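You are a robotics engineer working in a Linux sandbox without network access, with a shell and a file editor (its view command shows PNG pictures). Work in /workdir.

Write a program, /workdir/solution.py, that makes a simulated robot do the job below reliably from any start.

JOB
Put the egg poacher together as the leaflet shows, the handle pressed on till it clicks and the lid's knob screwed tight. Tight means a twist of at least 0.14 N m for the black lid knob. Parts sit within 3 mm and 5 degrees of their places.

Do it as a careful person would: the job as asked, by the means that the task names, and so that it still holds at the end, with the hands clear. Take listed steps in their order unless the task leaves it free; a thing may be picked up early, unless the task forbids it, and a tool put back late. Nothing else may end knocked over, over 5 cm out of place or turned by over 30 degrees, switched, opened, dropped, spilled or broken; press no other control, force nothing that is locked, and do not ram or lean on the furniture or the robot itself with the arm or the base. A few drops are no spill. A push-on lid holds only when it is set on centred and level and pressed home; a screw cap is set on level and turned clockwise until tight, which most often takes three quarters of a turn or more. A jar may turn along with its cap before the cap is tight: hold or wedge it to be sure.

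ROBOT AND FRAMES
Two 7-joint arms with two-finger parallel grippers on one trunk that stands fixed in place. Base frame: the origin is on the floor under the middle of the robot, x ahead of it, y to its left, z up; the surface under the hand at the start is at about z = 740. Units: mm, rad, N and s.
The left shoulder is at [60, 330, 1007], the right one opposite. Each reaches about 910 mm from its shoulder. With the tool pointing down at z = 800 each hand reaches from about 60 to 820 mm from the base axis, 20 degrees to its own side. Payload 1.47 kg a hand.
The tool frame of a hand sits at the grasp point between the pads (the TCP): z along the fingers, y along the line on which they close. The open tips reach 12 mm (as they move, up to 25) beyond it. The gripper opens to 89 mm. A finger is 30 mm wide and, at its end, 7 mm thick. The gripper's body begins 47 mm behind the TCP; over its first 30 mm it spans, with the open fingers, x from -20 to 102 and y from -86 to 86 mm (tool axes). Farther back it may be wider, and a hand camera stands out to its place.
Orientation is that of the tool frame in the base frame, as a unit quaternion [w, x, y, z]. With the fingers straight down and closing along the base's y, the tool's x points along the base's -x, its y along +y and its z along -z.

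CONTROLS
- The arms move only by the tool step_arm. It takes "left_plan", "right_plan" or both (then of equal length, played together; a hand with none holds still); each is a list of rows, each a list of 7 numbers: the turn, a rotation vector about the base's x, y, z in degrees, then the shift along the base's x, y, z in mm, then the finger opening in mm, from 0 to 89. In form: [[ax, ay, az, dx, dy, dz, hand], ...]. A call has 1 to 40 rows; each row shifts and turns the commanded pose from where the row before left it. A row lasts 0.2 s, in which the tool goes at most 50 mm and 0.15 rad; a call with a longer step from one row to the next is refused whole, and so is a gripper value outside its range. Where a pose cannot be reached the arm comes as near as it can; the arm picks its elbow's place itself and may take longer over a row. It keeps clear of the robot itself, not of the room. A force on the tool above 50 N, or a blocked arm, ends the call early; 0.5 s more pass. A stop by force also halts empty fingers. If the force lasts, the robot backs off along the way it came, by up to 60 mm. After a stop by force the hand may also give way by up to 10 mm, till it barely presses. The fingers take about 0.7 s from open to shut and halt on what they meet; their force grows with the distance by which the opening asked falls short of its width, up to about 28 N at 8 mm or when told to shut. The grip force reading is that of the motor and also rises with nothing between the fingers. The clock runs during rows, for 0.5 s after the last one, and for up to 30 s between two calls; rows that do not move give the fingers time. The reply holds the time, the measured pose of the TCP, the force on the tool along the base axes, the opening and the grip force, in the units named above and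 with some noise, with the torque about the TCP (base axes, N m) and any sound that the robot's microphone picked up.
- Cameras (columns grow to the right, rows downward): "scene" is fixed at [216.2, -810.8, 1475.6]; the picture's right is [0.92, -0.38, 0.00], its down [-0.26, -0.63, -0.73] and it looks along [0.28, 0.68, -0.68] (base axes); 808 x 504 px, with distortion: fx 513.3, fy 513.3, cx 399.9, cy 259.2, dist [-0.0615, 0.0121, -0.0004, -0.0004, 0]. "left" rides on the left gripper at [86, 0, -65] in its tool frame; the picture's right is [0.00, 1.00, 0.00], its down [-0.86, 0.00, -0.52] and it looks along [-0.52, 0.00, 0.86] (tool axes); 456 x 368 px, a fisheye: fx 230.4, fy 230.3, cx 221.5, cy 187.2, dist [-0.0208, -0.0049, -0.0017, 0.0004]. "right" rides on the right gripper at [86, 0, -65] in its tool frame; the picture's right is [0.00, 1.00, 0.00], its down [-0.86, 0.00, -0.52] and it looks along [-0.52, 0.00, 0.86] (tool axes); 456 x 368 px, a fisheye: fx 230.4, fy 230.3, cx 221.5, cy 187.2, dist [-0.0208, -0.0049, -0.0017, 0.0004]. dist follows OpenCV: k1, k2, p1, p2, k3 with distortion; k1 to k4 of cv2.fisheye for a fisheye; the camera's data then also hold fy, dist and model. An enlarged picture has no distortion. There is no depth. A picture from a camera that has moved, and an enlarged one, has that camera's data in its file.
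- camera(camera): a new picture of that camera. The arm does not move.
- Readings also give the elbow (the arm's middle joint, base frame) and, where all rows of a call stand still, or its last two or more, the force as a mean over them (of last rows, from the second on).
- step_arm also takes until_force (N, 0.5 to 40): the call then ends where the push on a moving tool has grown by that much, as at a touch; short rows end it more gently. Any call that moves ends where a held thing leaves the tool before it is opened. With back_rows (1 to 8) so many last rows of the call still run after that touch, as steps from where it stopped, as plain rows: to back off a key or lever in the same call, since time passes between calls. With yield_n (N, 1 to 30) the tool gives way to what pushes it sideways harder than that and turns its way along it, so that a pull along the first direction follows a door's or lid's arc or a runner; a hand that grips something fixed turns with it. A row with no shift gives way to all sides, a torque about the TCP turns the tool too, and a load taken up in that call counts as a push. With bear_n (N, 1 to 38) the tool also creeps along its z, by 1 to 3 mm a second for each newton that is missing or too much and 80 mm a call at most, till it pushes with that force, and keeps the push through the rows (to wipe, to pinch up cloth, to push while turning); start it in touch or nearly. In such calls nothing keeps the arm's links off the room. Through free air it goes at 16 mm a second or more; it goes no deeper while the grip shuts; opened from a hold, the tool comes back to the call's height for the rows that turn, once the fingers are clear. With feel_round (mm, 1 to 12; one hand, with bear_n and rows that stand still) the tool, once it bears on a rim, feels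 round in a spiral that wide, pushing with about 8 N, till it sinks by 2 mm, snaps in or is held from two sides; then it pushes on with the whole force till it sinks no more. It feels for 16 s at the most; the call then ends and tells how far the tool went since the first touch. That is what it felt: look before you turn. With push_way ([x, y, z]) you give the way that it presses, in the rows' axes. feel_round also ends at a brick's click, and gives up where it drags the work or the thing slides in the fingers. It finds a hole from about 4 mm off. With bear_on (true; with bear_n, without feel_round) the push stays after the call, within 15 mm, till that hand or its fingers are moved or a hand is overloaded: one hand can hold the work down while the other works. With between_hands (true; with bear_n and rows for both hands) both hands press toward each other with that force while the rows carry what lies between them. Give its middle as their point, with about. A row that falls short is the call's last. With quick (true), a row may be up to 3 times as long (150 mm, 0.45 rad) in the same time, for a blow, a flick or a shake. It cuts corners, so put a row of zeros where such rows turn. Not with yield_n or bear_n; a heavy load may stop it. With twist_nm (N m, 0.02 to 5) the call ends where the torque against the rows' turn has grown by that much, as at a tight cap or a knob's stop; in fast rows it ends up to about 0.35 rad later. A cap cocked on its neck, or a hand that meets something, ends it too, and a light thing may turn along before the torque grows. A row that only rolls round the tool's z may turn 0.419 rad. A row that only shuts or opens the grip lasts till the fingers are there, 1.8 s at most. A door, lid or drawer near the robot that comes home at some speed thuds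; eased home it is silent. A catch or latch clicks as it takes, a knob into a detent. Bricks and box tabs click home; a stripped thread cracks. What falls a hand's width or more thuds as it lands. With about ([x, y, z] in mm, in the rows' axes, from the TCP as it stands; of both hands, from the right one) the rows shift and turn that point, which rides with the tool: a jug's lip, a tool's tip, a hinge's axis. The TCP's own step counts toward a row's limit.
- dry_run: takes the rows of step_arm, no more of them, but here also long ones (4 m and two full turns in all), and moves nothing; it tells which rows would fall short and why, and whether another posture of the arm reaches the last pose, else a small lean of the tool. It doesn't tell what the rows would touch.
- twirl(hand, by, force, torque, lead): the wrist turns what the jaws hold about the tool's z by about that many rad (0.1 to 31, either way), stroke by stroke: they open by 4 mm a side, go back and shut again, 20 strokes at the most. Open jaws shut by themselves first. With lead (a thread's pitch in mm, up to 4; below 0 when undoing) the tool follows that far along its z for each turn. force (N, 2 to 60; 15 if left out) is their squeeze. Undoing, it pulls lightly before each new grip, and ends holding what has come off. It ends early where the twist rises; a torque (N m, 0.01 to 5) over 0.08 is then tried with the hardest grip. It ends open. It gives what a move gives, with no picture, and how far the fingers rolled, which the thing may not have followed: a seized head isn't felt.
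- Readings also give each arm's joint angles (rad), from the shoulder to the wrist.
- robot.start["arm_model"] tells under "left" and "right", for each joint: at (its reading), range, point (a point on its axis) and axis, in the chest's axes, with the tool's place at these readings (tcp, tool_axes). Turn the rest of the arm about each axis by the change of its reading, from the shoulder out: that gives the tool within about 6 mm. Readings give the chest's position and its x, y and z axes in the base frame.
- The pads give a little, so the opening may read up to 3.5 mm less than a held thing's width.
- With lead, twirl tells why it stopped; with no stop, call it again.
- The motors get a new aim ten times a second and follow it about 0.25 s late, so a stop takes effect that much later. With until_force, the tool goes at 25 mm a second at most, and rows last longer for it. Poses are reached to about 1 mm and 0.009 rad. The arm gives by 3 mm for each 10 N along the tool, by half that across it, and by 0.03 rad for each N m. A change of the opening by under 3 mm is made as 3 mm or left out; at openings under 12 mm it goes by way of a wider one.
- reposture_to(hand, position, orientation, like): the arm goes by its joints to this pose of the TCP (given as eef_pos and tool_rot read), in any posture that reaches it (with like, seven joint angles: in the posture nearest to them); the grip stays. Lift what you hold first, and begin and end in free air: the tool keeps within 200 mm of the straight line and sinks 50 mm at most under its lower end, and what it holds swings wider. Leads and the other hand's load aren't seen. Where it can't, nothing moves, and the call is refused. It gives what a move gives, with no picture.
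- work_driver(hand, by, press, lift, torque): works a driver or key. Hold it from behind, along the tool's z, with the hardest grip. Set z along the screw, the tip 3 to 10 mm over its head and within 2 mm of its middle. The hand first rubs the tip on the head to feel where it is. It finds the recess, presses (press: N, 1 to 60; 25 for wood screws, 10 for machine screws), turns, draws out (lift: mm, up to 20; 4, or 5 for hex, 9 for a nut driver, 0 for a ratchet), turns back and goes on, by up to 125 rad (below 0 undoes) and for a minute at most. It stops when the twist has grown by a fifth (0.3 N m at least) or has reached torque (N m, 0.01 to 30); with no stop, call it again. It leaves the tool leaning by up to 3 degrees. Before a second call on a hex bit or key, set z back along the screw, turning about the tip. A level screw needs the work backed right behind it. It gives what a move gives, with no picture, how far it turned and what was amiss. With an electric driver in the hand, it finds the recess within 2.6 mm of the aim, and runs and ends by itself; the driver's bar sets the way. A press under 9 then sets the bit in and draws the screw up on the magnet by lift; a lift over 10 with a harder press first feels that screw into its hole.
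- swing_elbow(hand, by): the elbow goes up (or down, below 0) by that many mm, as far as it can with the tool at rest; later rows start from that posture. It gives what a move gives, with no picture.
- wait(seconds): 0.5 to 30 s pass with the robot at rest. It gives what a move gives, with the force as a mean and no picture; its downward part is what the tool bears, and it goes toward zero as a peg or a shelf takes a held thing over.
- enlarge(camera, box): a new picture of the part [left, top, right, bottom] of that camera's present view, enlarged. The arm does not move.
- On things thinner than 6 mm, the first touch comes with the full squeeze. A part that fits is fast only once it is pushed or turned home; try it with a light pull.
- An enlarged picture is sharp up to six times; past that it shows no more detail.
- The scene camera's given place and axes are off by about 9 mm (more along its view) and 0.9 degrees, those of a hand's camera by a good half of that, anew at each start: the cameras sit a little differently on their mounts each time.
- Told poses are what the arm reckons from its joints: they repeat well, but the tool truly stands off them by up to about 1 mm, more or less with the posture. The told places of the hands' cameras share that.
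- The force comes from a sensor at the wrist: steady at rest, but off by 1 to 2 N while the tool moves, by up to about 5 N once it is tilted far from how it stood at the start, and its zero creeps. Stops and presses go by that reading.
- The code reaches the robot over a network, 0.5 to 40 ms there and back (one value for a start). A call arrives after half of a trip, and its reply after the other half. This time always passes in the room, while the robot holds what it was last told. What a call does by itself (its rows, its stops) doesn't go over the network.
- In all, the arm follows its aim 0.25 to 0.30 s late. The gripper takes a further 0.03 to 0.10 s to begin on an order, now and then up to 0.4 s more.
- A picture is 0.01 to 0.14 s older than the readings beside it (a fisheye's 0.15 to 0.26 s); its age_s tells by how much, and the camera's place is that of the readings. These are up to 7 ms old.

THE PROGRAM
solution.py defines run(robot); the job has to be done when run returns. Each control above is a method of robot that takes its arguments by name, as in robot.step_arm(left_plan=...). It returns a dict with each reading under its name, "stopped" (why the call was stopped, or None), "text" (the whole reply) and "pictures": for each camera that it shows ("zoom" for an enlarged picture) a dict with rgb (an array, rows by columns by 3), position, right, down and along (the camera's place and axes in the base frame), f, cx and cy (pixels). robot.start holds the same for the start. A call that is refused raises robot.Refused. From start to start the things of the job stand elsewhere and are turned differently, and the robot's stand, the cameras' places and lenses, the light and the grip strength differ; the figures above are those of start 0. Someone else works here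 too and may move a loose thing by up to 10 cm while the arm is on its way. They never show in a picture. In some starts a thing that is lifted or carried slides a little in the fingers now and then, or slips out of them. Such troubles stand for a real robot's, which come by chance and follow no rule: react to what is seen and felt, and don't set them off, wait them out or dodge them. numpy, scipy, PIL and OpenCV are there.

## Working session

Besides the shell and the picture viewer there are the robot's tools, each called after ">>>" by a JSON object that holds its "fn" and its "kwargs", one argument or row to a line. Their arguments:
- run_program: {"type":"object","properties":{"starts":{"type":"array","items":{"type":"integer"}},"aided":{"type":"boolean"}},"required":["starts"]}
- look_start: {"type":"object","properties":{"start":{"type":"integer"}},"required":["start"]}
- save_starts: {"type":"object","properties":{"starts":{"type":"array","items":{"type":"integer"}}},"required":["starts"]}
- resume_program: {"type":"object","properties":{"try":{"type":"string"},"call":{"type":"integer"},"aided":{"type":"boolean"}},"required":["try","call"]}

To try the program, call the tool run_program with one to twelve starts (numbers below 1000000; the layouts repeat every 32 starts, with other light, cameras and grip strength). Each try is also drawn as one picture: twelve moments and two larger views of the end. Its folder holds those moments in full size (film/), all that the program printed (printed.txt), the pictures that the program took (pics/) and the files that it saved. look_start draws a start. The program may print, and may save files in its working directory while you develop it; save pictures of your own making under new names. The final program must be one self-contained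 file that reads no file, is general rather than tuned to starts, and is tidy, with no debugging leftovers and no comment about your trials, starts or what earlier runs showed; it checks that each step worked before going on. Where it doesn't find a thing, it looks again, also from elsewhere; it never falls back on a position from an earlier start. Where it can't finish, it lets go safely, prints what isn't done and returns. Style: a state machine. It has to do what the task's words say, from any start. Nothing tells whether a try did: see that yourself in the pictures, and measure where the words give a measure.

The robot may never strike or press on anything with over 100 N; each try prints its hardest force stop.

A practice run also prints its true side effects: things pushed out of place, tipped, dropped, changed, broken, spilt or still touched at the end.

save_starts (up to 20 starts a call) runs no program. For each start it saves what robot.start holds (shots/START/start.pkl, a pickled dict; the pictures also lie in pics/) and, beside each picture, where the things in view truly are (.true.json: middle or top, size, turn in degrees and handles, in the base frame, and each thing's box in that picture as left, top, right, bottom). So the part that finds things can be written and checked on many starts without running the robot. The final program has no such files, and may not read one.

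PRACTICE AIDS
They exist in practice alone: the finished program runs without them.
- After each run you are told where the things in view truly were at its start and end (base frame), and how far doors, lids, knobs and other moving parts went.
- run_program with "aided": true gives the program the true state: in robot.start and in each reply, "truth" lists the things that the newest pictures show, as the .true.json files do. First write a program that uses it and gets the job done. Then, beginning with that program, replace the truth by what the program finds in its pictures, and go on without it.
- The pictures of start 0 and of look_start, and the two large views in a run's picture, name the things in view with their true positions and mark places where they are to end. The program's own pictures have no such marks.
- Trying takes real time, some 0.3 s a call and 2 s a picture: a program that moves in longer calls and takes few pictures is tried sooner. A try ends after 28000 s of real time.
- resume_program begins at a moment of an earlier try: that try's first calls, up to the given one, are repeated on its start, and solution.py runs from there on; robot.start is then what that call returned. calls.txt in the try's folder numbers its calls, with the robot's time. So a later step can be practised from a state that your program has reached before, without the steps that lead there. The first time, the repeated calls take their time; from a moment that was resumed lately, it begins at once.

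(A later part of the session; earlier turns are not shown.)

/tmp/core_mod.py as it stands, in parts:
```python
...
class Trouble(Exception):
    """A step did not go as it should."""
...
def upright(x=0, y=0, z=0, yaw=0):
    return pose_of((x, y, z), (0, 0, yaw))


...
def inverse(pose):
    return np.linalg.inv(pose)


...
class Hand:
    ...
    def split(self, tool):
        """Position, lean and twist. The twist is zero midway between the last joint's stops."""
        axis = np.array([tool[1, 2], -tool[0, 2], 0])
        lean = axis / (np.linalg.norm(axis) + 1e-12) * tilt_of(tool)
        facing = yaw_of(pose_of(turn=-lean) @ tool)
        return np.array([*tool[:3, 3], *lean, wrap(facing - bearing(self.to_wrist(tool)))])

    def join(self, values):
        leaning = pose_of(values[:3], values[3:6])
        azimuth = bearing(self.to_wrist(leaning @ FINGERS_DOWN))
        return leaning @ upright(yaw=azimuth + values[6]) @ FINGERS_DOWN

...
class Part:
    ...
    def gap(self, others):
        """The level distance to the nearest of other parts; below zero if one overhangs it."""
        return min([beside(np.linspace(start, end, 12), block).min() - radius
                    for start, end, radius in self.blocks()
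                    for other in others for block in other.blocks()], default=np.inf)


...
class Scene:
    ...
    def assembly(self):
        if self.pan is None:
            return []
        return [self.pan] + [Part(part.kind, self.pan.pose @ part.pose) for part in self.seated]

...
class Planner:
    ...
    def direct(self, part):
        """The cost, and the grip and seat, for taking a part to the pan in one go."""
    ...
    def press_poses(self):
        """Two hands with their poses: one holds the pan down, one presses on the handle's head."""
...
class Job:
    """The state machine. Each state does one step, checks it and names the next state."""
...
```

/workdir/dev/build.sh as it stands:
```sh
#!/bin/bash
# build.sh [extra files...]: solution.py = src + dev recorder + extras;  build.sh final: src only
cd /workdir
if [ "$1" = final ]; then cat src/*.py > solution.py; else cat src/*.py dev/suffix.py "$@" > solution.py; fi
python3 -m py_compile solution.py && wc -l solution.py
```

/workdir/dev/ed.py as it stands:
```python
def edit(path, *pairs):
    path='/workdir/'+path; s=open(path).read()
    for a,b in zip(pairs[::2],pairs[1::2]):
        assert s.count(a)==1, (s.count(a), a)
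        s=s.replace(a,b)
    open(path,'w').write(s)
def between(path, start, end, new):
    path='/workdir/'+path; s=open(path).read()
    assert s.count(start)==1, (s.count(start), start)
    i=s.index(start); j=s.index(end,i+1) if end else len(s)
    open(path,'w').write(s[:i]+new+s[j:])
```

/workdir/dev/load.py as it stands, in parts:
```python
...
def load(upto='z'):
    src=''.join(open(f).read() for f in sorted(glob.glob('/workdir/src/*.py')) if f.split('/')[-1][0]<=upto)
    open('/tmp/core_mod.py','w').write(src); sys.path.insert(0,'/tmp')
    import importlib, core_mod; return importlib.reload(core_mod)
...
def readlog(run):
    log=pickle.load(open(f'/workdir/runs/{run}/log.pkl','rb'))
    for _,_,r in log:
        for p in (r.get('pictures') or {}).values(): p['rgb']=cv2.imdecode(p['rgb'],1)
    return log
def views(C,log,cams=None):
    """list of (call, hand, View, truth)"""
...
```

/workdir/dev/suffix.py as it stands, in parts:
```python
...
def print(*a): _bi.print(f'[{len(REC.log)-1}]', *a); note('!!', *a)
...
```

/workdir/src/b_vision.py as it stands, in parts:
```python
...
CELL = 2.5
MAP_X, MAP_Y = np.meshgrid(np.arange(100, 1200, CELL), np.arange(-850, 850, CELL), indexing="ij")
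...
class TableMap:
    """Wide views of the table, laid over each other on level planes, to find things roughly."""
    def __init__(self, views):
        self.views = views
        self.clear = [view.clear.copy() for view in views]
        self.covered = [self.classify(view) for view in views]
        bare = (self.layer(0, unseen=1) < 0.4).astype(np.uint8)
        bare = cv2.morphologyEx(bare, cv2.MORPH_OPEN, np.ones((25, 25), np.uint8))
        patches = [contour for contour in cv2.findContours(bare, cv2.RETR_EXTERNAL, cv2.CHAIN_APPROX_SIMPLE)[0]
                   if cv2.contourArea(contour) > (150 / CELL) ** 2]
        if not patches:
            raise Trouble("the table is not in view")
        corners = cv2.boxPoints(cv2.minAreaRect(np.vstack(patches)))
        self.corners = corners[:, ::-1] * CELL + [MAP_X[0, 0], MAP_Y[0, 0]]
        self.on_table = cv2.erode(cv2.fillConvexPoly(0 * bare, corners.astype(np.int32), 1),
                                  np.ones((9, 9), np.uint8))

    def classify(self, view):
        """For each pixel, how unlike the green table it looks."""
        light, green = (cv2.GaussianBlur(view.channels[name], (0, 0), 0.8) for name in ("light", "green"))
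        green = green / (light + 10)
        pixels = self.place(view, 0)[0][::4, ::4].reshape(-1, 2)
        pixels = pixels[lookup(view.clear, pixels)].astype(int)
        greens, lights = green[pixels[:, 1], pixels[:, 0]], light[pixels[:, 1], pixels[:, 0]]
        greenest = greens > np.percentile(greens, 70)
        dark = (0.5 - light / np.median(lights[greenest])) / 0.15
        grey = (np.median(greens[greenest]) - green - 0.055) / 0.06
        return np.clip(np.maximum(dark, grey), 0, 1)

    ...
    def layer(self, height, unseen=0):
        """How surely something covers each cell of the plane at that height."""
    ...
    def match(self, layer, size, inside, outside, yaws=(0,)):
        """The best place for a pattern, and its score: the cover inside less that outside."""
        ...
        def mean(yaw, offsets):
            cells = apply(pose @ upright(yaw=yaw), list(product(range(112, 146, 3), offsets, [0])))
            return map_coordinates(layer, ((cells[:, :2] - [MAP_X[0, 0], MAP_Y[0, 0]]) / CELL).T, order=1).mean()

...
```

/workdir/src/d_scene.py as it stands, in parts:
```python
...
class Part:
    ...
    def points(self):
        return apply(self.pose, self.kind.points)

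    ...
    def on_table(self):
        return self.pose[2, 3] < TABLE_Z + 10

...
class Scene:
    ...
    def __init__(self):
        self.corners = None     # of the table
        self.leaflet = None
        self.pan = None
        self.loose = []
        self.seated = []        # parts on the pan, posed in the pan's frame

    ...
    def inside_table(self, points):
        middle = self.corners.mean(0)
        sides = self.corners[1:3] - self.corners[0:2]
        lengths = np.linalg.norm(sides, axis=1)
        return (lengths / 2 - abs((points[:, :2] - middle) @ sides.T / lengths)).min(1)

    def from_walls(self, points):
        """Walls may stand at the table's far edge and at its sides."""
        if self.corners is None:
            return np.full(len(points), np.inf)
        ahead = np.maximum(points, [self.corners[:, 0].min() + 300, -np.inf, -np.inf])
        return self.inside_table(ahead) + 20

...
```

View /tmp/m.png

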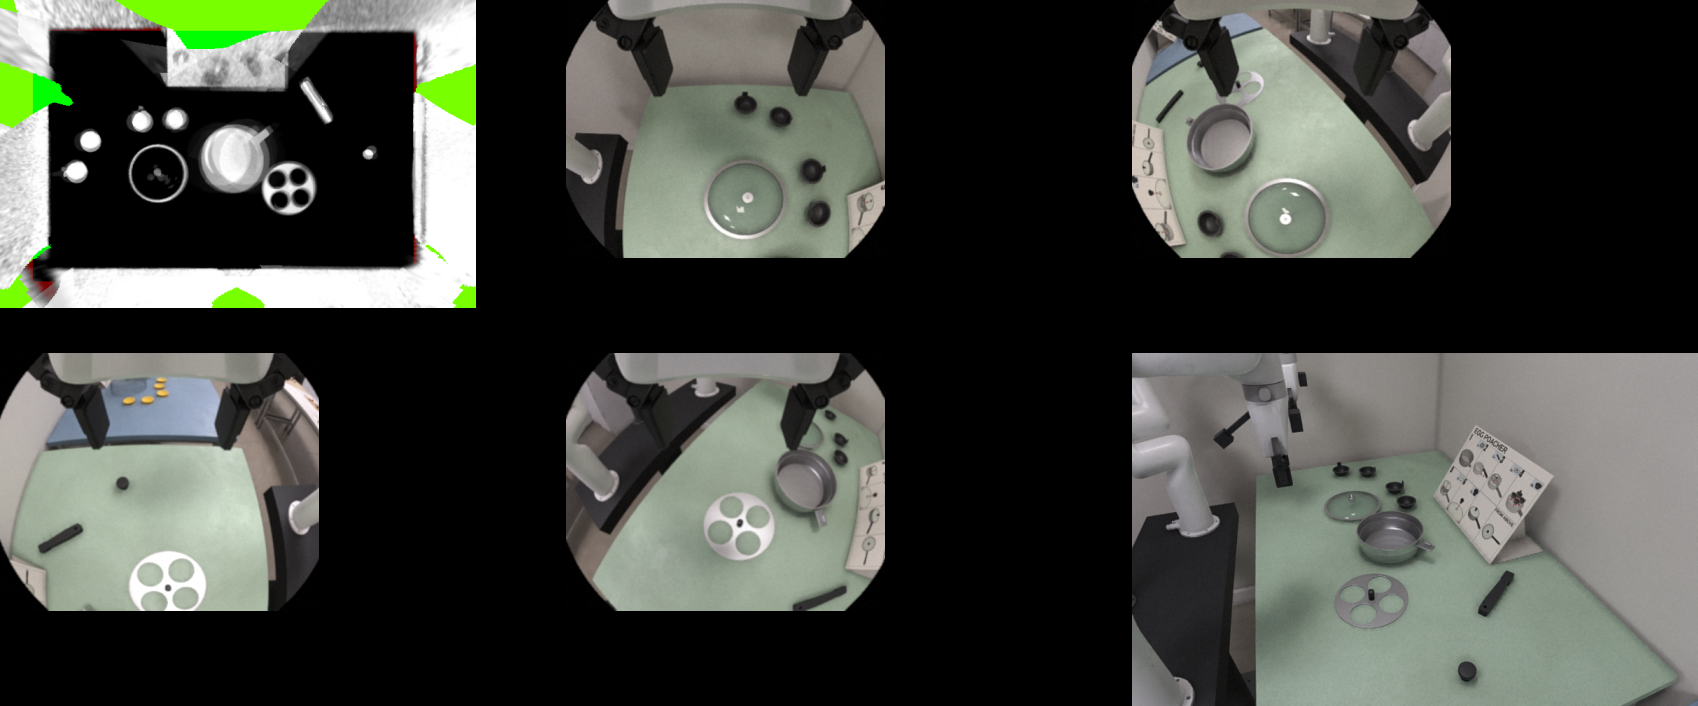

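```bash
cd /workdir; for d in runs/02[2-9]*; do grep -m2 ' map \[\[' $d/notes.txt | tail -1 | sed "s#^.*map \(\[\[.*\]\]\) leaflet \(([^)]*)[^)]*)\|None\).*#$(basename $d) \1 \2#"; done | awk '{k=$1; sub(/.*start/,"",k); if(!(k in s)){s[k]=1; print}}' | cut -c1-150
```

```text
022_start11 [[240, -578], [240, 722], [1088, 722], [1088, -578]] (array([862.,  42.]), 2)
022_start13 [[235, -630], [235, 670], [1092, 670], [1092, -630]] (array([888.,  42.]), 0)
022_start2 [[1035, -743], [185, -737], [195, 575], [1045, 568]] (array([822., -48.]), 0)
022_start44 [[238, -635], [238, 685], [1092, 685], [1092, -635]] (array([880.,  65.]), 0)
022_start45 [[240, -632], [240, 670], [1092, 670], [1092, -632]] (array([888.,  42.]), 0)
022_start46 [[190, -583], [186, 722], [1037, 725], [1041, -580]] (array([800., 140.]), 6)
022_start47 [[1041, -644], [189, -640], [195, 673], [1047, 669]] (array([822.,  38.]), -2)
022_start64 [[1037, -682], [187, -677], [195, 631], [1045, 626]] (array([805., -58.]), 0)
022_start65 [[1043, -679], [190, -677], [193, 628], [1046, 626]] (array([810., -38.]), 4)
022_start66 [[1040, -750], [189, -748], [193, 572], [1043, 570]] (array([822., -45.]), 0)
024_start0 [[1038, -692], [190, -690], [193, 624], [1041, 622]] (array([805., -58.]), 0)
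024_start1 [[1035, -698], [185, -693], [194, 631], [1044, 625]] (array([808., -38.]), 4)
024_start3 [[1045, -685], [188, -685], [188, 637], [1045, 637]] (array([820.,  92.]), 2)
024_start5 [[190, -690], [190, 625], [1040, 625], [1040, -690]] (array([805.,  -2.]), 2)
024_start6 [[1040, -695], [187, -692], [191, 622], [1044, 619]] (array([830., -28.]), 0)
024_start7 [[190, -742], [190, 570], [1040, 570], [1040, -742]] (array([808., -70.]), 0)
026_start10 [[240, -735], [240, 572], [1088, 572], [1088, -735]] (array([ 862., -168.]), -6)
026_start4 [[1037, -682], [187, -678], [193, 631], [1043, 627]] (array([838., -10.]), 0)
026_start8 [[1042, -688], [189, -686], [193, 625], [1046, 623]] (array([820.,  15.]), 0)
026_start9 [[1087, -756], [235, -749], [245, 573], [1098, 567]] (array([ 862., -102.]), -6)
028_start67 [[1038, -691], [187, -687], [193, 623], [1044, 619]] (array([820.,  92.]), 2)
028_start68 [[192, -688], [192, 622], [1042, 622], [1042, -688]] (array([838., -10.]), 0)
028_start69 [[1037, -688], [186, -684], [193, 633], [1045, 628]] (array([805.,   0.]), 0)
028_start70 [[190, -688], [190, 622], [1042, 622], [1042, -688]] (array([830., -25.]), 0)
028_start71 [[1042, -745], [190, -745], [190, 572], [1042, 572]] (array([808., -70.]), 0)
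028_start72 [[1040, -695], [187, -692], [191, 635], [1044, 633]] (array([820.,  15.]), 0)
028_start73 [[240, -728], [240, 570], [1090, 570], [1090, -728]] (array([ 862., -102.]), -6)
028_start74 [[242, -725], [242, 570], [1088, 570], [1088, -725]] (array([ 865., -168.]), -6)
028_start75 [[243, -583], [237, 725], [1091, 728], [1096, -579]] (array([865.,  45.]), 2)
028_start76 [[242, -632], [242, 670], [1092, 670], [1092, -632]] (array([880.,  68.]), 0)
028_start78 [[188, -585], [185, 732], [1040, 735], [1044, -582]] (array([800., 142.]), 6)
029_start100 [[190, -688], [190, 632], [1042, 632], [1042, -688]] (array([838., -10.]), 0)
029_start101 [[1040, -690], [190, -687], [193, 620], [1044, 618]] (array([805.,  -2.]), 2)
029_start102 [[188, -708], [188, 622], [1048, 622], [1048, -708]] (array([830., -25.]), 0)
029_start103 [[1042, -738], [187, -735], [191, 572], [1046, 569]] (array([808., -72.]), 0)
029_start77 [[178, -638], [178, 725], [1095, 725], [1095, -638]] (array([ 188., -420.]), 0)
029_start79 [[190, -648], [190, 685], [1042, 685], [1042, -648]] (array([822.,  38.]), -2)
029_start96 [[1042, -690], [192, -690], [192, 627], [1042, 627]] (array([805., -58.]), 0)
029_start97 [[190, -692], [190, 622], [1040, 622], [1040, -692]] (array([808., -38.]), 4)
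029_start98 [[1037, -740], [189, -738], [193, 572], [1041, 569]] (array([822., -45.]), 0)
029_start99 [[1035, -692], [182, -687], [189, 623], [1041, 619]] (array([818.,  90.]), 2)
```

```bash
cd /workdir/dev; cat > tmp_e.py <<'EOF'
from ed import *
between('src/b_vision.py','''        bare = (self.layer(0, unseen=1) < 0.4).astype(np.uint8)
''','''    def classify(''','''        bare = cv2.morphologyEx((self.layer(0, unseen=1) < 0.4).astype(np.uint8),
                                cv2.MORPH_OPEN, np.ones((9, 9), np.uint8))
        rows, columns = (np.flatnonzero(counts > 250 / CELL) for counts in (bare.sum(1), bare.sum(0)))
        if not len(rows) or not len(columns):
            raise Trouble("the table is not in view")
        self.corners = np.array([(MAP_X[rows[end], 0], MAP_Y[0, columns[end]]) for end in (0, -1)])
        self.on_table = np.zeros_like(bare)
        self.on_table[rows[0] + 4:rows[-1] - 3, columns[0] + 4:columns[-1] - 3] = 1

''')
edit('src/d_scene.py',
'''        middle = self.corners.mean(0)
        sides = self.corners[1:3] - self.corners[0:2]
        lengths = np.linalg.norm(sides, axis=1)
        return (lengths / 2 - abs((points[:, :2] - middle) @ sides.T / lengths)).min(1)
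''','''        low, high = self.corners
        return np.minimum(points[:, :2] - low, high - points[:, :2]).min(1)
''',
"self.corners[:, 0].min() + 300","self.corners[0, 0] + 300",
"self.corners = None     # of the table","self.corners = None     # of the table: the near right and the far left one")
EOF
python3 tmp_e.py; cat > t_maps.py <<'EOF'
import sys,glob
from load import *
C=load()
seen=set()
for d in sorted(glob.glob('/workdir/runs/'+sys.argv[1])):
    run=d.split('/')[-1]; n=run.split('start')[1]
    if n in seen: continue
    seen.add(n)
    log=readlog(run)[:32]; V=[v for v in views(C,log) if v.call>0][:8]
    if len(V)<8: continue
    M=C.TableMap(V)
    sc=M.match(M.layer(0) * M.on_table, 250, lambda u, v: (abs(u - 30) < 30) & (abs(v) < C.LEAFLET_HALF),
            lambda u, v: (abs(u) < 30) & (abs(v) < C.LEAFLET_HALF + 30) & ((u < 0) | (abs(v) > C.LEAFLET_HALF)), range(-10, 11, 2))
    print(run,M.corners.round().tolist(),np.ptp(M.corners,axis=0),round(float(sc[0]),2),sc[1][:2,3])
EOF
python3 t_maps.py '02[89]*'
```

```text
028_start67 [[195.0, -685.0], [1045.0, 615.0]] [ 850. 1300.] 0.67 [817.5  90. ]
028_start68 [[192.0, -680.0], [1038.0, 618.0]] [ 845.  1297.5] 0.64 [832.5 -10. ]
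028_start69 [[182.0, -690.0], [1042.0, 618.0]] [ 860.  1307.5] 0.71 [807.5  -2.5]
028_start70 [[190.0, -672.0], [1038.0, 625.0]] [ 847.5 1297.5] 0.64 [822.5 -20. ]
028_start71 [[192.0, -728.0], [1048.0, 575.0]] [ 855.  1302.5] 0.64 [807.5 -67.5]
028_start72 [[182.0, -685.0], [1055.0, 628.0]] [ 872.5 1312.5] 0.65 [820.  20.]
028_start73 [[238.0, -738.0], [1102.0, 575.0]] [ 865.  1312.5] 0.65 [877.5 -97.5]
028_start74 [[240.0, -732.0], [1092.0, 570.0]] [ 852.5 1302.5] 0.71 [ 870. -170.]
028_start75 [[230.0, -598.0], [1115.0, 720.0]] [ 885.  1317.5] 0.67 [865.   42.5]
028_start76 [[238.0, -632.0], [1102.0, 675.0]] [ 865.  1307.5] 0.71 [885.  65.]
028_start78 [[190.0, -580.0], [1042.0, 718.0]] [ 852.5 1297.5] 0.7 [795.  142.5]
029_start100 [[185.0, -680.0], [1060.0, 632.0]] [ 875.  1312.5] 0.72 [835. -10.]
029_start101 [[192.0, -680.0], [1042.0, 612.0]] [ 850.  1292.5] 0.64 [807.5  -2.5]
029_start102 [[188.0, -688.0], [1050.0, 615.0]] [ 862.5 1302.5] 0.76 [840.  -27.5]
029_start103 [[190.0, -725.0], [1032.0, 565.0]] [ 842.5 1290. ] 0.71 [800.  -67.5]
029_start46 [[182.0, -588.0], [1042.0, 722.0]] [ 860. 1310.] 0.73 [797.5 142.5]
029_start79 [[190.0, -638.0], [1055.0, 672.0]] [ 865. 1310.] 0.68 [827.5  35. ]
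029_start96 [[190.0, -678.0], [1045.0, 622.0]] [ 855. 1300.] 0.77 [805. -55.]
029_start97 [[182.0, -682.0], [1048.0, 628.0]] [ 865. 1310.] 0.64 [805. -40.]
029_start98 [[192.0, -720.0], [1040.0, 570.0]] [ 847.5 1290. ] 0.7 [815. -45.]
029_start99 [[192.0, -690.0], [1055.0, 615.0]] [ 862.5 1305. ] 0.77 [812.5  87.5]
```

```bash
cd /workdir/dev; python3 t_maps.py '029_start77'; python3 t_maps.py '02[24]*'; cd ..; grep -h "put at" -B3 runs/02[289]*/notes.txt | grep -A3 "measure_load lid" | grep "put at" | awk '{print $4}' | sort -n | tr '\n' ' '; echo;  grep -h "put at" -B3 runs/02[289]*/notes.txt | grep -A3 "measure_load rack" | grep "put at" | awk '{print $4}' | sort -n | tr '\n' ' '
```

```text
029_start77 [[240.0, -635.0], [1095.0, 675.0]] [ 855. 1310.] 0.63 [882.5  45. ]
022_start11 [[238.0, -578.0], [1090.0, 720.0]] [ 852.5 1297.5] 0.76 [862.5  42.5]
022_start13 [[232.0, -638.0], [1102.0, 680.0]] [ 870.  1317.5] 0.67 [892.5  42.5]
022_start2 [[185.0, -730.0], [1032.0, 565.0]] [ 847.5 1295. ] 0.76 [817.5 -42.5]
022_start44 [[245.0, -625.0], [1082.0, 662.0]] [ 837.5 1287.5] 0.72 [875.  70.]
022_start45 [[235.0, -628.0], [1098.0, 672.0]] [ 862.5 1300. ] 0.71 [877.5  45. ]
022_start46 [[182.0, -585.0], [1042.0, 722.0]] [ 860.  1307.5] 0.74 [797.5 145. ]
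022_start47 [[188.0, -635.0], [1058.0, 678.0]] [ 870.  1312.5] 0.75 [825.   32.5]
022_start64 [[195.0, -688.0], [1048.0, 618.0]] [ 852.5 1305. ] 0.74 [802.5 -57.5]
022_start65 [[195.0, -682.0], [1042.0, 618.0]] [ 847.5 1300. ] 0.7 [812.5 -35. ]
022_start66 [[190.0, -740.0], [1052.0, 565.0]] [ 862.5 1305. ] 0.71 [825. -45.]
024_start0 [[185.0, -690.0], [1052.0, 630.0]] [ 867.5 1320. ] 0.75 [805. -55.]
024_start1 [[190.0, -685.0], [1048.0, 608.0]] [ 857.5 1292.5] 0.66 [802.5 -40. ]
024_start3 [[182.0, -690.0], [1060.0, 632.0]] [ 877.5 1322.5] 0.69 [825.  90.]
024_start5 [[185.0, -688.0], [1055.0, 628.0]] [ 870. 1315.] 0.73 [810.    2.5]
024_start6 [[188.0, -678.0], [1042.0, 622.0]] [ 855. 1300.] 0.72 [825. -25.]
024_start7 [[192.0, -732.0], [1040.0, 570.0]] [ 847.5 1302.5] 0.73 [810.  -72.5]
-0.9 -0.7 -0.7 -0.5 -0.5 -0.4 -0.3 -0.3 -0.3 -0.3 -0.3 -0.2 -0.2 -0.2 -0.2 -0.2 -0.1 -0.1 -0.1 -0.1 -0.1 -0.0 -0.0 -0.0 0.0 0.0 0.1 0.3 0.4 0.6 1.3 2.4 2.9 
-0.1 -0.0 0.0 0.1 0.2 0.2 0.2 0.3 0.3 0.4 0.4 0.5 0.5 0.6 0.6 0.7 0.7 0.7 0.7 0.7 0.8 0.8 0.8 0.8 0.9 1.0 1.1 1.1 1.4 1.8 2.0 3.6 22.0 
```

```bash
cd /workdir; dev/build.sh
```

```text
2059 solution.py
```

>>> {"fn": "run_program", "kwargs": {
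  "starts": [77,104,105,106,107,108,109,110,111,137,141,138],
  "aided": true
}}

```text
start 77: the program ran to its end; ended at 628 s after 361 calls; force stops 0; side effects: none; picture: runs/030_start77/film.png
truly, at the start (base frame, mm): steel poaching pan middle [655.0, -1.0, 772.0], turned -51.0 degrees; cup rack middle [527.0, -182.0, 756.0], turned -82.0 degrees; black poaching cup middle [763.0, 219.0, 761.0], turned 168.0 degrees; black poaching cup middle [757.0, 338.0, 761.0], turned -2.0 degrees; black poaching cup middle [692.0, 512.0, 761.0], turned -40.0 degrees; black poaching cup middle [588.0, 558.0, 761.0], turned 91.0 degrees; glass poacher lid middle [578.0, 283.0, 766.0], turned -77.0 degrees; black lid knob middle [657.0, -462.0, 754.0], turned -177.0 degrees; clip-on pan handle middle [841.0, -278.0, 749.0], turned -146.0 degrees
truly, at the end (base frame, mm): steel poaching pan middle [656.0, 0.0, 772.0], turned -50.0 degrees; cup rack middle [641.0, 17.0, 797.0], turned -50.0 degrees; black poaching cup middle [636.0, -36.0, 781.0], turned -96.0 degrees; black poaching cup middle [696.0, 12.0, 781.0], turned -6.0 degrees; black poaching cup middle [589.0, 22.0, 781.0], turned 175.0 degrees; black poaching cup middle [648.0, 71.0, 781.0], turned 85.0 degrees; glass poacher lid middle [642.0, 18.0, 823.0], turned -103.0 degrees; black lid knob middle [642.0, 18.0, 853.0], turned -143.0 degrees; clip-on pan handle middle [768.0, -135.0, 799.0], turned -51.0 degrees
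[361] The egg poacher is put together.
[361] end; cpu 23

start 104: the program ran to its end; ended at 755 s after 451 calls; force stops 0; side effects: none; picture: runs/030_start104/film.png
truly, at the start (base frame, mm): steel poaching pan middle [594.0, -59.0, 772.0], turned -48.0 degrees; cup rack middle [574.0, -243.0, 756.0], turned -42.0 degrees; black poaching cup middle [728.0, 132.0, 761.0], turned -31.0 degrees; black poaching cup middle [703.0, 297.0, 761.0], turned -16.0 degrees; black poaching cup middle [818.0, 366.0, 761.0], turned -176.0 degrees; black poaching cup middle [466.0, 389.0, 761.0], turned 142.0 degrees; glass poacher lid middle [536.0, 215.0, 766.0], turned -88.0 degrees; black lid knob middle [852.0, -270.0, 754.0], turned -53.0 degrees; clip-on pan handle middle [574.0, -430.0, 749.0], turned -13.0 degrees
truly, at the end (base frame, mm): steel poaching pan middle [594.0, -56.0, 772.0], turned -47.0 degrees; cup rack middle [579.0, -40.0, 797.0], turned -47.0 degrees; black poaching cup middle [633.0, -42.0, 781.0], turned -2.0 degrees; black poaching cup middle [576.0, -94.0, 781.0], turned -92.0 degrees; black poaching cup middle [525.0, -37.0, 781.0], turned 178.0 degrees; black poaching cup middle [582.0, 13.0, 781.0], turned 89.0 degrees; glass poacher lid middle [579.0, -39.0, 823.0], turned -105.0 degrees; black lid knob middle [579.0, -39.0, 853.0], turned -103.0 degrees; clip-on pan handle middle [713.0, -185.0, 799.0], turned -47.0 degrees
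[251] SEAT_LID: stopped in row 5 (left hand): the held thing left the tool; the commanded pose is now the measured one
[285] SEAT_LID: the lid is not where it was expected
[291] STAND_UP: the lid is not where it was expected
[451] The egg poacher is put together.
[451] end; cpu 35

start 105: the program ran to its end; ended at 865 s after 511 calls; force stops 0; side effects: none; picture: runs/030_start105/film.png
truly, at the start (base frame, mm): steel poaching pan middle [661.0, -107.0, 772.0], turned -51.0 degrees; cup rack middle [562.0, -305.0, 756.0], turned -87.0 degrees; black poaching cup middle [765.0, 84.0, 761.0], turned -55.0 degrees; black poaching cup middle [854.0, 218.0, 761.0], turned 95.0 degrees; black poaching cup middle [737.0, 413.0, 761.0], turned -49.0 degrees; black poaching cup middle [539.0, 389.0, 761.0], turned 41.0 degrees; glass poacher lid middle [598.0, 181.0, 766.0], turned -81.0 degrees; black lid knob middle [739.0, -441.0, 754.0], turned 81.0 degrees; clip-on pan handle middle [561.0, -514.0, 749.0], turned -13.0 degrees
truly, at the end (base frame, mm): steel poaching pan middle [662.0, -106.0, 772.0], turned -51.0 degrees; cup rack middle [647.0, -89.0, 797.0], turned -50.0 degrees; black poaching cup middle [642.0, -142.0, 781.0], turned -96.0 degrees; black poaching cup middle [701.0, -93.0, 781.0], turned -5.0 degrees; black poaching cup middle [653.0, -34.0, 781.0], turned 85.0 degrees; black poaching cup middle [593.0, -83.0, 781.0], turned 175.0 degrees; glass poacher lid middle [648.0, -87.0, 823.0], turned -104.0 degrees; black lid knob middle [648.0, -87.0, 853.0], turned 115.0 degrees; clip-on pan handle middle [773.0, -241.0, 799.0], turned -51.0 degrees
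[69] HOOK_HANDLE: stopped in row 5 (right hand): the held thing left the tool; the commanded pose is now the measured one
[326] SEAT_LID: stopped in row 6 (left hand): the held thing left the tool; the commanded pose is now the measured one
[392] SET_KNOB: stopped in row 6 (right hand): the held thing left the tool; the commanded pose is now the measured one
[511] The egg poacher is put together.
[511] end; cpu 36

start 106: the program ran to its end; ended at 765 s after 445 calls; force stops 0; side effects: none; picture: runs/030_start106/film.png
truly, at the start (base frame, mm): steel poaching pan middle [553.0, -156.0, 772.0], turned -157.0 degrees; cup rack middle [527.0, -425.0, 756.0], turned -2.0 degrees; black poaching cup middle [782.0, -128.0, 761.0], turned -98.0 degrees; black poaching cup middle [781.0, 174.0, 761.0], turned 157.0 degrees; black poaching cup middle [746.0, 363.0, 761.0], turned 31.0 degrees; black poaching cup middle [450.0, 367.0, 761.0], turned -5.0 degrees; glass poacher lid middle [559.0, 139.0, 766.0], turned -63.0 degrees; black lid knob middle [689.0, -384.0, 754.0], turned 48.0 degrees; clip-on pan handle middle [544.0, -620.0, 749.0], turned -10.0 degrees
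truly, at the end (base frame, mm): steel poaching pan middle [554.0, -157.0, 772.0], turned -157.0 degrees; cup rack middle [575.0, -147.0, 797.0], turned 23.0 degrees; black poaching cup middle [626.0, -168.0, 781.0], turned -22.0 degrees; black poaching cup middle [556.0, -197.0, 781.0], turned -112.0 degrees; black poaching cup middle [526.0, -128.0, 781.0], turned 158.0 degrees; black poaching cup middle [597.0, -98.0, 781.0], turned 68.0 degrees; glass poacher lid middle [577.0, -147.0, 823.0], turned -104.0 degrees; black lid knob middle [577.0, -147.0, 853.0], turned 69.0 degrees; clip-on pan handle middle [393.0, -225.0, 799.0], turned -157.0 degrees
[67] HOOK_HANDLE: the handle is not where it was expected
[445] The egg poacher is put together.
[445] end; cpu 38

start 107: the program ran to its end; ended at 584 s after 344 calls; force stops 0; side effects: none; picture: runs/030_start107/film.png
truly, at the start (base frame, mm): steel poaching pan middle [642.0, 40.0, 772.0], turned -46.0 degrees; cup rack middle [501.0, -171.0, 756.0], turned -89.0 degrees; black poaching cup middle [765.0, 217.0, 761.0], turned -15.0 degrees; black poaching cup middle [756.0, 396.0, 761.0], turned -84.0 degrees; black poaching cup middle [723.0, 542.0, 761.0], turned 150.0 degrees; black poaching cup middle [497.0, 561.0, 761.0], turned -145.0 degrees; glass poacher lid middle [585.0, 322.0, 766.0], turned -98.0 degrees; black lid knob middle [690.0, -230.0, 754.0], turned -11.0 degrees; clip-on pan handle middle [774.0, -421.0, 749.0], turned -47.0 degrees
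truly, at the end (base frame, mm): steel poaching pan middle [644.0, 42.0, 772.0], turned -45.0 degrees; cup rack middle [629.0, 58.0, 797.0], turned -45.0 degrees; black poaching cup middle [683.0, 58.0, 781.0], turned 0.0 degrees; black poaching cup middle [627.0, 5.0, 781.0], turned -90.0 degrees; black poaching cup middle [628.0, 112.0, 781.0], turned 90.0 degrees; black poaching cup middle [573.0, 59.0, 781.0], turned 180.0 degrees; glass poacher lid middle [628.0, 59.0, 823.0], turned -119.0 degrees; black lid knob middle [628.0, 59.0, 853.0], turned -3.0 degrees; clip-on pan handle middle [768.0, -82.0, 799.0], turned -45.0 degrees
[344] The egg poacher is put together.
[344] end; cpu 22

start 108: the program ran to its end; ended at 736 s after 429 calls; force stops 0; side effects: none; picture: runs/030_start108/film.png
truly, at the start (base frame, mm): steel poaching pan middle [600.0, 29.0, 772.0], turned 180.0 degrees; cup rack middle [453.0, -224.0, 756.0], turned 63.0 degrees; black poaching cup middle [801.0, 267.0, 761.0], turned 60.0 degrees; black poaching cup middle [877.0, 414.0, 761.0], turned 116.0 degrees; black poaching cup middle [720.0, 443.0, 761.0], turned 10.0 degrees; black poaching cup middle [551.0, 454.0, 761.0], turned 125.0 degrees; glass poacher lid middle [597.0, 258.0, 766.0], turned -93.0 degrees; black lid knob middle [750.0, -264.0, 754.0], turned -1.0 degrees; clip-on pan handle middle [676.0, -443.0, 749.0], turned 26.0 degrees
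truly, at the end (base frame, mm): steel poaching pan middle [603.0, 30.0, 772.0], turned -180.0 degrees; cup rack middle [626.0, 29.0, 797.0], turned 90.0 degrees; black poaching cup middle [589.0, 68.0, 781.0], turned 135.0 degrees; black poaching cup middle [664.0, -9.0, 781.0], turned -45.0 degrees; black poaching cup middle [589.0, -9.0, 781.0], turned -135.0 degrees; black poaching cup middle [664.0, 67.0, 781.0], turned 45.0 degrees; glass poacher lid middle [626.0, 31.0, 823.0], turned -128.0 degrees; black lid knob middle [626.0, 31.0, 853.0], turned 26.0 degrees; clip-on pan handle middle [428.0, 29.0, 799.0], turned -180.0 degrees
[239] SEAT_CUP: stopped in row 7 (left hand): the held thing left the tool; the commanded pose is now the measured one
[429] The egg poacher is put together.
[429] end; cpu 39

start 109: the program ran to its end; ended at 619 s after 360 calls; force stops 0; side effects: none; picture: runs/030_start109/film.png
truly, at the start (base frame, mm): steel poaching pan middle [655.0, -1.0, 772.0], turned -51.0 degrees; cup rack middle [527.0, -182.0, 756.0], turned -82.0 degrees; black poaching cup middle [763.0, 219.0, 761.0], turned 168.0 degrees; black poaching cup middle [757.0, 338.0, 761.0], turned -2.0 degrees; black poaching cup middle [692.0, 512.0, 761.0], turned -40.0 degrees; black poaching cup middle [588.0, 558.0, 761.0], turned 91.0 degrees; glass poacher lid middle [578.0, 283.0, 766.0], turned -77.0 degrees; black lid knob middle [657.0, -462.0, 754.0], turned -177.0 degrees; clip-on pan handle middle [841.0, -278.0, 749.0], turned -146.0 degrees
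truly, at the end (base frame, mm): steel poaching pan middle [656.0, 0.0, 772.0], turned -50.0 degrees; cup rack middle [641.0, 17.0, 797.0], turned -50.0 degrees; black poaching cup middle [637.0, -35.0, 781.0], turned -95.0 degrees; black poaching cup middle [695.0, 14.0, 781.0], turned -5.0 degrees; black poaching cup middle [588.0, 23.0, 781.0], turned 174.0 degrees; black poaching cup middle [647.0, 71.0, 781.0], turned 85.0 degrees; glass poacher lid middle [641.0, 19.0, 823.0], turned -99.0 degrees; black lid knob middle [641.0, 19.0, 853.0], turned -138.0 degrees; clip-on pan handle middle [769.0, -134.0, 799.0], turned -50.0 degrees
[360] The egg poacher is put together.
[360] end; cpu 24

start 110: the program ran to its end; ended at 726 s after 419 calls; force stops 0; side effects: none; picture: runs/030_start110/film.png
truly, at the start (base frame, mm): steel poaching pan middle [596.0, 53.0, 772.0], turned -48.0 degrees; cup rack middle [573.0, -141.0, 756.0], turned -43.0 degrees; black poaching cup middle [682.0, 145.0, 761.0], turned -12.0 degrees; black poaching cup middle [739.0, 435.0, 761.0], turned 28.0 degrees; black poaching cup middle [643.0, 556.0, 761.0], turned 55.0 degrees; black poaching cup middle [527.0, 563.0, 761.0], turned 153.0 degrees; glass poacher lid middle [535.0, 311.0, 766.0], turned -92.0 degrees; black lid knob middle [763.0, -164.0, 754.0], turned -73.0 degrees; clip-on pan handle middle [700.0, -409.0, 749.0], turned -70.0 degrees
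truly, at the end (base frame, mm): steel poaching pan middle [597.0, 52.0, 772.0], turned -48.0 degrees; cup rack middle [581.0, 70.0, 797.0], turned -48.0 degrees; black poaching cup middle [529.0, 73.0, 781.0], turned 178.0 degrees; black poaching cup middle [635.0, 66.0, 781.0], turned -2.0 degrees; black poaching cup middle [580.0, 14.0, 781.0], turned -93.0 degrees; black poaching cup middle [585.0, 125.0, 781.0], turned 89.0 degrees; glass poacher lid middle [583.0, 70.0, 823.0], turned -111.0 degrees; black lid knob middle [583.0, 70.0, 853.0], turned -61.0 degrees; clip-on pan handle middle [716.0, -77.0, 799.0], turned -48.0 degrees
[89] HOOK_HANDLE: the fingers met something beside the handle
[419] The egg poacher is put together.
[419] end; cpu 33

start 111: the program ran to its end; ended at 635 s after 373 calls; force stops 0; side effects: none; picture: runs/030_start111/film.png
truly, at the start (base frame, mm): steel poaching pan middle [595.0, -2.0, 772.0], turned -47.0 degrees; cup rack middle [477.0, -190.0, 756.0], turned -74.0 degrees; black poaching cup middle [736.0, 116.0, 761.0], turned -11.0 degrees; black poaching cup middle [840.0, 312.0, 761.0], turned -81.0 degrees; black poaching cup middle [680.0, 419.0, 761.0], turned -179.0 degrees; black poaching cup middle [373.0, 455.0, 761.0], turned -62.0 degrees; glass poacher lid middle [565.0, 255.0, 766.0], turned -90.0 degrees; black lid knob middle [609.0, -419.0, 754.0], turned -102.0 degrees; clip-on pan handle middle [815.0, -304.0, 749.0], turned 28.0 degrees
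truly, at the end (base frame, mm): steel poaching pan middle [596.0, 0.0, 772.0], turned -46.0 degrees; cup rack middle [580.0, 17.0, 797.0], turned -46.0 degrees; black poaching cup middle [634.0, 14.0, 781.0], turned -1.0 degrees; black poaching cup middle [577.0, -38.0, 781.0], turned -91.0 degrees; black poaching cup middle [581.0, 70.0, 781.0], turned 88.0 degrees; black poaching cup middle [527.0, 18.0, 781.0], turned 179.0 degrees; glass poacher lid middle [580.0, 17.0, 823.0], turned -108.0 degrees; black lid knob middle [580.0, 17.0, 853.0], turned -60.0 degrees; clip-on pan handle middle [717.0, -127.0, 799.0], turned -46.0 degrees
[373] The egg poacher is put together.
[373] end; cpu 26

start 137: the program ran to its end; ended at 679 s after 409 calls; force stops 0; side effects: none; picture: runs/030_start137/film.png
truly, at the start (base frame, mm): steel poaching pan middle [661.0, -107.0, 772.0], turned -51.0 degrees; cup rack middle [562.0, -305.0, 756.0], turned -87.0 degrees; black poaching cup middle [765.0, 84.0, 761.0], turned -55.0 degrees; black poaching cup middle [854.0, 218.0, 761.0], turned 95.0 degrees; black poaching cup middle [737.0, 413.0, 761.0], turned -49.0 degrees; black poaching cup middle [539.0, 389.0, 761.0], turned 41.0 degrees; glass poacher lid middle [598.0, 181.0, 766.0], turned -81.0 degrees; black lid knob middle [739.0, -441.0, 754.0], turned 81.0 degrees; clip-on pan handle middle [561.0, -514.0, 749.0], turned -13.0 degrees
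truly, at the end (base frame, mm): steel poaching pan middle [662.0, -107.0, 772.0], turned -51.0 degrees; cup rack middle [648.0, -89.0, 797.0], turned -50.0 degrees; black poaching cup middle [644.0, -144.0, 781.0], turned -95.0 degrees; black poaching cup middle [703.0, -94.0, 781.0], turned -7.0 degrees; black poaching cup middle [653.0, -36.0, 781.0], turned 85.0 degrees; black poaching cup middle [595.0, -85.0, 781.0], turned 175.0 degrees; glass poacher lid middle [649.0, -89.0, 823.0], turned -106.0 degrees; black lid knob middle [649.0, -89.0, 853.0], turned 115.0 degrees; clip-on pan handle middle [774.0, -243.0, 799.0], turned -51.0 degrees
[409] The egg poacher is put together.
[409] end; cpu 26

start 141: the program ran to its end; ended at 621 s after 365 calls; force stops 0; side effects: none; picture: runs/030_start141/film.png
truly, at the start (base frame, mm): steel poaching pan middle [655.0, -1.0, 772.0], turned -51.0 degrees; cup rack middle [527.0, -182.0, 756.0], turned -82.0 degrees; black poaching cup middle [763.0, 219.0, 761.0], turned 168.0 degrees; black poaching cup middle [757.0, 338.0, 761.0], turned -2.0 degrees; black poaching cup middle [692.0, 512.0, 761.0], turned -40.0 degrees; black poaching cup middle [588.0, 558.0, 761.0], turned 91.0 degrees; glass poacher lid middle [578.0, 283.0, 766.0], turned -77.0 degrees; black lid knob middle [657.0, -462.0, 754.0], turned -177.0 degrees; clip-on pan handle middle [841.0, -278.0, 749.0], turned -146.0 degrees
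truly, at the end (base frame, mm): steel poaching pan middle [656.0, 0.0, 772.0], turned -50.0 degrees; cup rack middle [641.0, 17.0, 797.0], turned -50.0 degrees; black poaching cup middle [636.0, -35.0, 781.0], turned -95.0 degrees; black poaching cup middle [696.0, 13.0, 781.0], turned -5.0 degrees; black poaching cup middle [588.0, 22.0, 781.0], turned 175.0 degrees; black poaching cup middle [647.0, 71.0, 781.0], turned 85.0 degrees; glass poacher lid middle [641.0, 19.0, 823.0], turned -103.0 degrees; black lid knob middle [641.0, 19.0, 853.0], turned -142.0 degrees; clip-on pan handle middle [768.0, -134.0, 799.0], turned -50.0 degrees
[365] The egg poacher is put together.
[365] end; cpu 24

start 138: the program ran to its end; ended at 676 s after 390 calls; force stops 0; side effects: none; picture: runs/030_start138/film.png
truly, at the start (base frame, mm): steel poaching pan middle [553.0, -157.0, 772.0], turned -157.0 degrees; cup rack middle [527.0, -426.0, 756.0], turned -2.0 degrees; black poaching cup middle [782.0, -128.0, 761.0], turned -98.0 degrees; black poaching cup middle [781.0, 173.0, 761.0], turned 157.0 degrees; black poaching cup middle [747.0, 363.0, 761.0], turned 31.0 degrees; black poaching cup middle [450.0, 366.0, 761.0], turned -5.0 degrees; glass poacher lid middle [559.0, 139.0, 766.0], turned -63.0 degrees; black lid knob middle [689.0, -384.0, 754.0], turned 48.0 degrees; clip-on pan handle middle [544.0, -620.0, 749.0], turned -10.0 degrees
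truly, at the end (base frame, mm): steel poaching pan middle [555.0, -156.0, 772.0], turned -157.0 degrees; cup rack middle [576.0, -146.0, 797.0], turned 23.0 degrees; black poaching cup middle [555.0, -197.0, 781.0], turned -112.0 degrees; black poaching cup middle [626.0, -168.0, 781.0], turned -22.0 degrees; black poaching cup middle [527.0, -127.0, 781.0], turned 158.0 degrees; black poaching cup middle [597.0, -97.0, 781.0], turned 68.0 degrees; glass poacher lid middle [578.0, -147.0, 823.0], turned -102.0 degrees; black lid knob middle [578.0, -147.0, 853.0], turned 69.0 degrees; clip-on pan handle middle [394.0, -225.0, 799.0], turned -157.0 degrees
[390] The egg poacher is put together.
[390] end; cpu 33
```

```bash
cd /workdir; for r in 030_start106 030_start110; do echo "--- $r"; grep -B9 -A9 '!! HOOK' runs/$r/notes.txt | cut -c1-230; done; grep -B3 -A14 '!! SEAT_LID: stopped' runs/030_start104/notes.txt | cut -c1-200
```

```text
--- 030_start106
[40] calibrated on rack 0.78 [ 1.59 -1.58  2.92] [-0.25 -0.21 -0.24]
[55] calibrated on lid 0.9 [ 0.79 -2.78 -3.92] [ 0.21 -0.01 -0.17]
[55] tilted []
[55] map [[240, -730], [1090, 572]] leaflet (array([ 865., -168.]), -6) [('pan', 575, -148), ('lid', 560, 140), ('rack', 528, -425), ('handle', 613, -627), ('cup', 748, 365), ('cup', 452, 368), ('cup', 782, -128), ('cup', 780, 178
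[55] == HOOK_HANDLE
[59]   fit#0 inspect handle q 1.00 n 256 moved [0.2 0.8 0. ] [ 0.   0.  -2.4] err [0.8 0.4 0. ] yaw -0.4
[59] handle direct 3.3 right f180 p0 a0 s0 -> [ 455. -198.] yaw -157
[62]   fit#1 measure_pan pan q 0.96 n 207 moved [0.4 0.1 0. ] [0.  0.  0.3] err [ 0.2 -1.1  0. ] yaw 0.3
[67]   fit#2 confirm handle q 0.00 n 236 moved [0. 0. 0.] [0. 0. 0.] err [-55.2 -44.6   0. ] yaw -0.4
[67] !! HOOK_HANDLE: the handle is not where it was expected
[67] == RECOVER
[68] == SURVEY
[94] tilted []
[94] map [[242, -730], [1090, 570]] leaflet (array([ 868., -168.]), -6) [('pan', 575, -148), ('lid', 560, 140), ('rack', 528, -425), ('handle', 668, -582), ('cup', 450, 368), ('cup', 780, 178), ('cup', 748, 365), ('cup', 782, -128
[94] == HOOK_HANDLE
[97]   fit#3 inspect handle q 1.00 n 255 moved [ 0.5 -0.6  0. ] [ 0.   0.  -1.8] err [ 0.1 -0.4  0. ] yaw 0.2
[97] handle direct 12.0 right f180 p-16 a0 s0 -> [ 455. -198.] yaw -157
[97] handle relay 0.3 right f0 p0 a90.0 s0 -> [361.   0.] yaw 0
[101]   fit#4 confirm handle q 0.94 n 243 moved [-0.6 -0.5  0. ] [ 0.   0.  -0.1] err [-0.5 -0.8  0. ] yaw 0.1
--- 030_start110
[64]   fit#1 confirm knob q 0.97 n 109 moved [-0.3 -0.3  0. ] [0. 0. 0.] err [-1.8 -0.7  0. ]
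[69]   fit#2 measure_load knob q 1.00 n 63 moved [ 0.3 -0.1  0.4] [ 0. -0.  0.] err [-0.9 -0.4  0.3]
[72]   fit#3 measure_load knob q 1.00 n 63 moved [-0.2  0.   0.2] [0. 0. 0.] err [-1.3 -0.3  1. ] tilt 1/0
[74] put at 0.4
[77] == HOOK_HANDLE
[80]   fit#4 inspect handle q 0.83 n 243 moved [0.9 1.1 0. ] [ 0.   0.  -1.8] err [-0.7  0.3  0. ] yaw 0.2
[80] handle direct 0.4 right f0 p0 a0 s0 -> [668. -28.] yaw -49
[83]   fit#5 measure_pan pan q 0.86 n 217 moved [-1.6 -2.9  0. ] [0.  0.  1.2] err [-1.1 -1.   0. ] yaw 0.2
[87]   fit#6 confirm handle q 1.00 n 195 moved [0.1 0.  0. ] [0. 0. 0.] err [-0.6  0.3  0. ] yaw 0.3
[89] !! HOOK_HANDLE: the fingers met something beside the handle
[89] == RECOVER
[90] == SURVEY
[114] tilted []
[114] map [[190, -580], [1040, 718]] leaflet (array([802., 142.]), 6) [('pan', 582, 70), ('lid', 538, 310), ('rack', 572, -140), ('handle', 669, -473), ('cup', 645, 555), ('cup', 528, 562), ('cup', 740, 432), ('cup', 685, 145), ('
[114] == HOOK_HANDLE
[116]   fit#7 inspect handle q 0.86 n 256 moved [-0.3 -1.9  0. ] [0.  0.  0.3] err [-1.1  0.3  0. ] yaw 0.3
[116] handle direct 0.4 right f0 p0 a0 s0 -> [668. -28.] yaw -49
[119]   fit#8 measure_pan pan q 0.86 n 217 moved [-1.8 -2.5  0. ] [0.  0.  1.2] err [-0.9 -0.6  0. ] yaw 0.2
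[123]   fit#9 confirm handle q 0.94 n 194 moved [0.4 0.  0. ] [ 0.  0. -0.] err [-1.  -0.1  0. ] yaw 0.2
[244]   fit#48 measure_pan pan q 0.98 n 373 moved [0.5 1.  0. ] [ 0.  0. -0.] err [-0.6 -0.2  0. ] yaw 0.2
[247]   fit#49 confirm lid q 0.95 n 192 moved [-0.1  0.1  0. ] [0. 0. 0.] err [-1.4 -0.8  0.7]
[251]    stop stopped in row 5 (left hand): the held thing left the tool; the commanded pose is now the measured one
[251] !! SEAT_LID: stopped in row 5 (left hand): the held thing left the tool; the commanded pose is now the measured one
[251] == RECOVER
[254] == SURVEY
[277] tilted []
[277] map [[190, -680], [1040, 618]] leaflet (array([822.,  18.]), 0) [('pan', 578, -40), ('lid', 535, 215), ('knob', 852, -268)]
[277] == SEAT_LID
[280]   fit#50 inspect lid q 0.99 n 218 moved [-0.5 -0.9  0. ] [0.  0.  0.2] err [-1.5 -0.9  0.7]
[280] lid direct 0.0 left f0 p0 a0 s0 -> [578. -40.] yaw -16
[282]   fit#51 measure_pan pan q 0.97 n 284 moved [-0.3 -1.5  0. ] [ 0.   0.  -0.8] err [-0.7 -0.9  0. ] yaw 0.2
[285]   fit#52 confirm lid q 0.05 n 191 moved [-0.9  0.7  0. ] [0. 0. 0.] err [-77.4  45.9   0.7]
[285] !! SEAT_LID: the lid is not where it was expected
[285] == RECOVER
[287] == STAND_UP
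[291]   fit#53 inspect_doubtful lid q 0.05 n 419 moved [-0.3  0.2  0.9] [-0.6 -0.5 -0.8] err [-72.1  58.2   5.1] tilt 0/10
[291] !! STAND_UP: the lid is not where it was expected
```

```bash
cd /workdir/dev; ls; cat > t_plan.py <<'EOF'
import sys,time
from load import *
C=load()
log=pickle.load(open('/workdir/runs/030_start77/log.pkl','rb'))
class R: start=log[0][2]; Refused=ValueError
job=C.Job(R); s=job.scene; P=job.planner
s.corners=np.array([[215.,-680],[1065,620]])
for xy in [(560,-150),(580,-30),(645,-90),(640,30),(570,70),(660,-150)]:
  out=[]
  for yaw in range(-180,180,20):
    s.pan=C.Part(C.PAN,C.upright(*xy,740,yaw)); s.leaflet=C.upright(xy[0]+230,xy[1],740); s.seated=[]; s.loose=[]
    if abs(yaw)<40: continue
    w=''
    try: P.press_poses()
    except C.Trouble: w+='P'
    def best(kind):
        c=np.inf
        for spot in ((380,150),(380,-150),(380,0)):
            for y in range(0,360,45):
                p=C.Part(kind,C.upright(*spot,740,y))
                if p.gap(s.assembly())<20: continue
                cc,way=P.direct(p)
                if cc<c: c,bw=cc,way
                if c<4: return c,bw
        return c,(bw if c<np.inf else None)
    cs=[]
    for kind in (C.HANDLE,C.RACK,C.CUP,C.CUP,C.CUP,C.CUP,C.LID,C.KNOB):
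        c,way=best(kind); cs.append(c)
        if way: s.seated.append(C.Part(kind,C.inverse(s.pan.pose)@way[1]))
    out.append(f"{yaw}:{w}{max(cs):.0f}"+('' if max(cs)<7 else '('+'HRccccLK'[int(np.argmax(cs))]+')'))
  print(xy,' '.join(out),flush=True)
EOF
time python3 t_plan.py
```

```text
build.sh
cal1.py
cal2.py
cal3.py
cal4.py
cmd.py
e1.py
ed.py
fits.py
geo.py
joints.py
layouts.py
load.py
mont.py
op.py
slips.py
src_022
suffix.py
surveys.py
t_below.py
t_cal.py
t_false.py
t_lean.py
t_load.py
t_log.py
t_map.py
t_maps.py
t_pan.py
t_q.py
t_slide.py
t_slide2.py
tmp_e.py
tmp_t.py
tr.py
x_drop.py
x_late.py
x_lean.py
xlib.py
(560, -150) -180:2 -160:2 -140:2 -120:2 -100:2 -80:2 -60:2 -40:2 40:2 60:2 80:2 100:2 120:inf(R) 140:inf(R) 160:2
(580, -30) -180:1 -160:2 -140:2 -120:1 -100:1 -80:2 -60:2 -40:1 40:2 60:1 80:1 100:2 120:2 140:2 160:3
(645, -90) -180:2 -160:2 -140:2 -120:2 -100:2 -80:2 -60:2 -40:3 40:P5 60:4 80:2 100:2 120:2 140:2 160:3
(640, 30) -180:2 -160:4 -140:4 -120:3 -100:2 -80:3 -60:4 -40:6 40:4 60:3 80:2 100:3 120:4 140:4 160:2
Still running in the background as job /tmp/bash_jobs.1000/16a5fefc07a6 (pid 7712).
```

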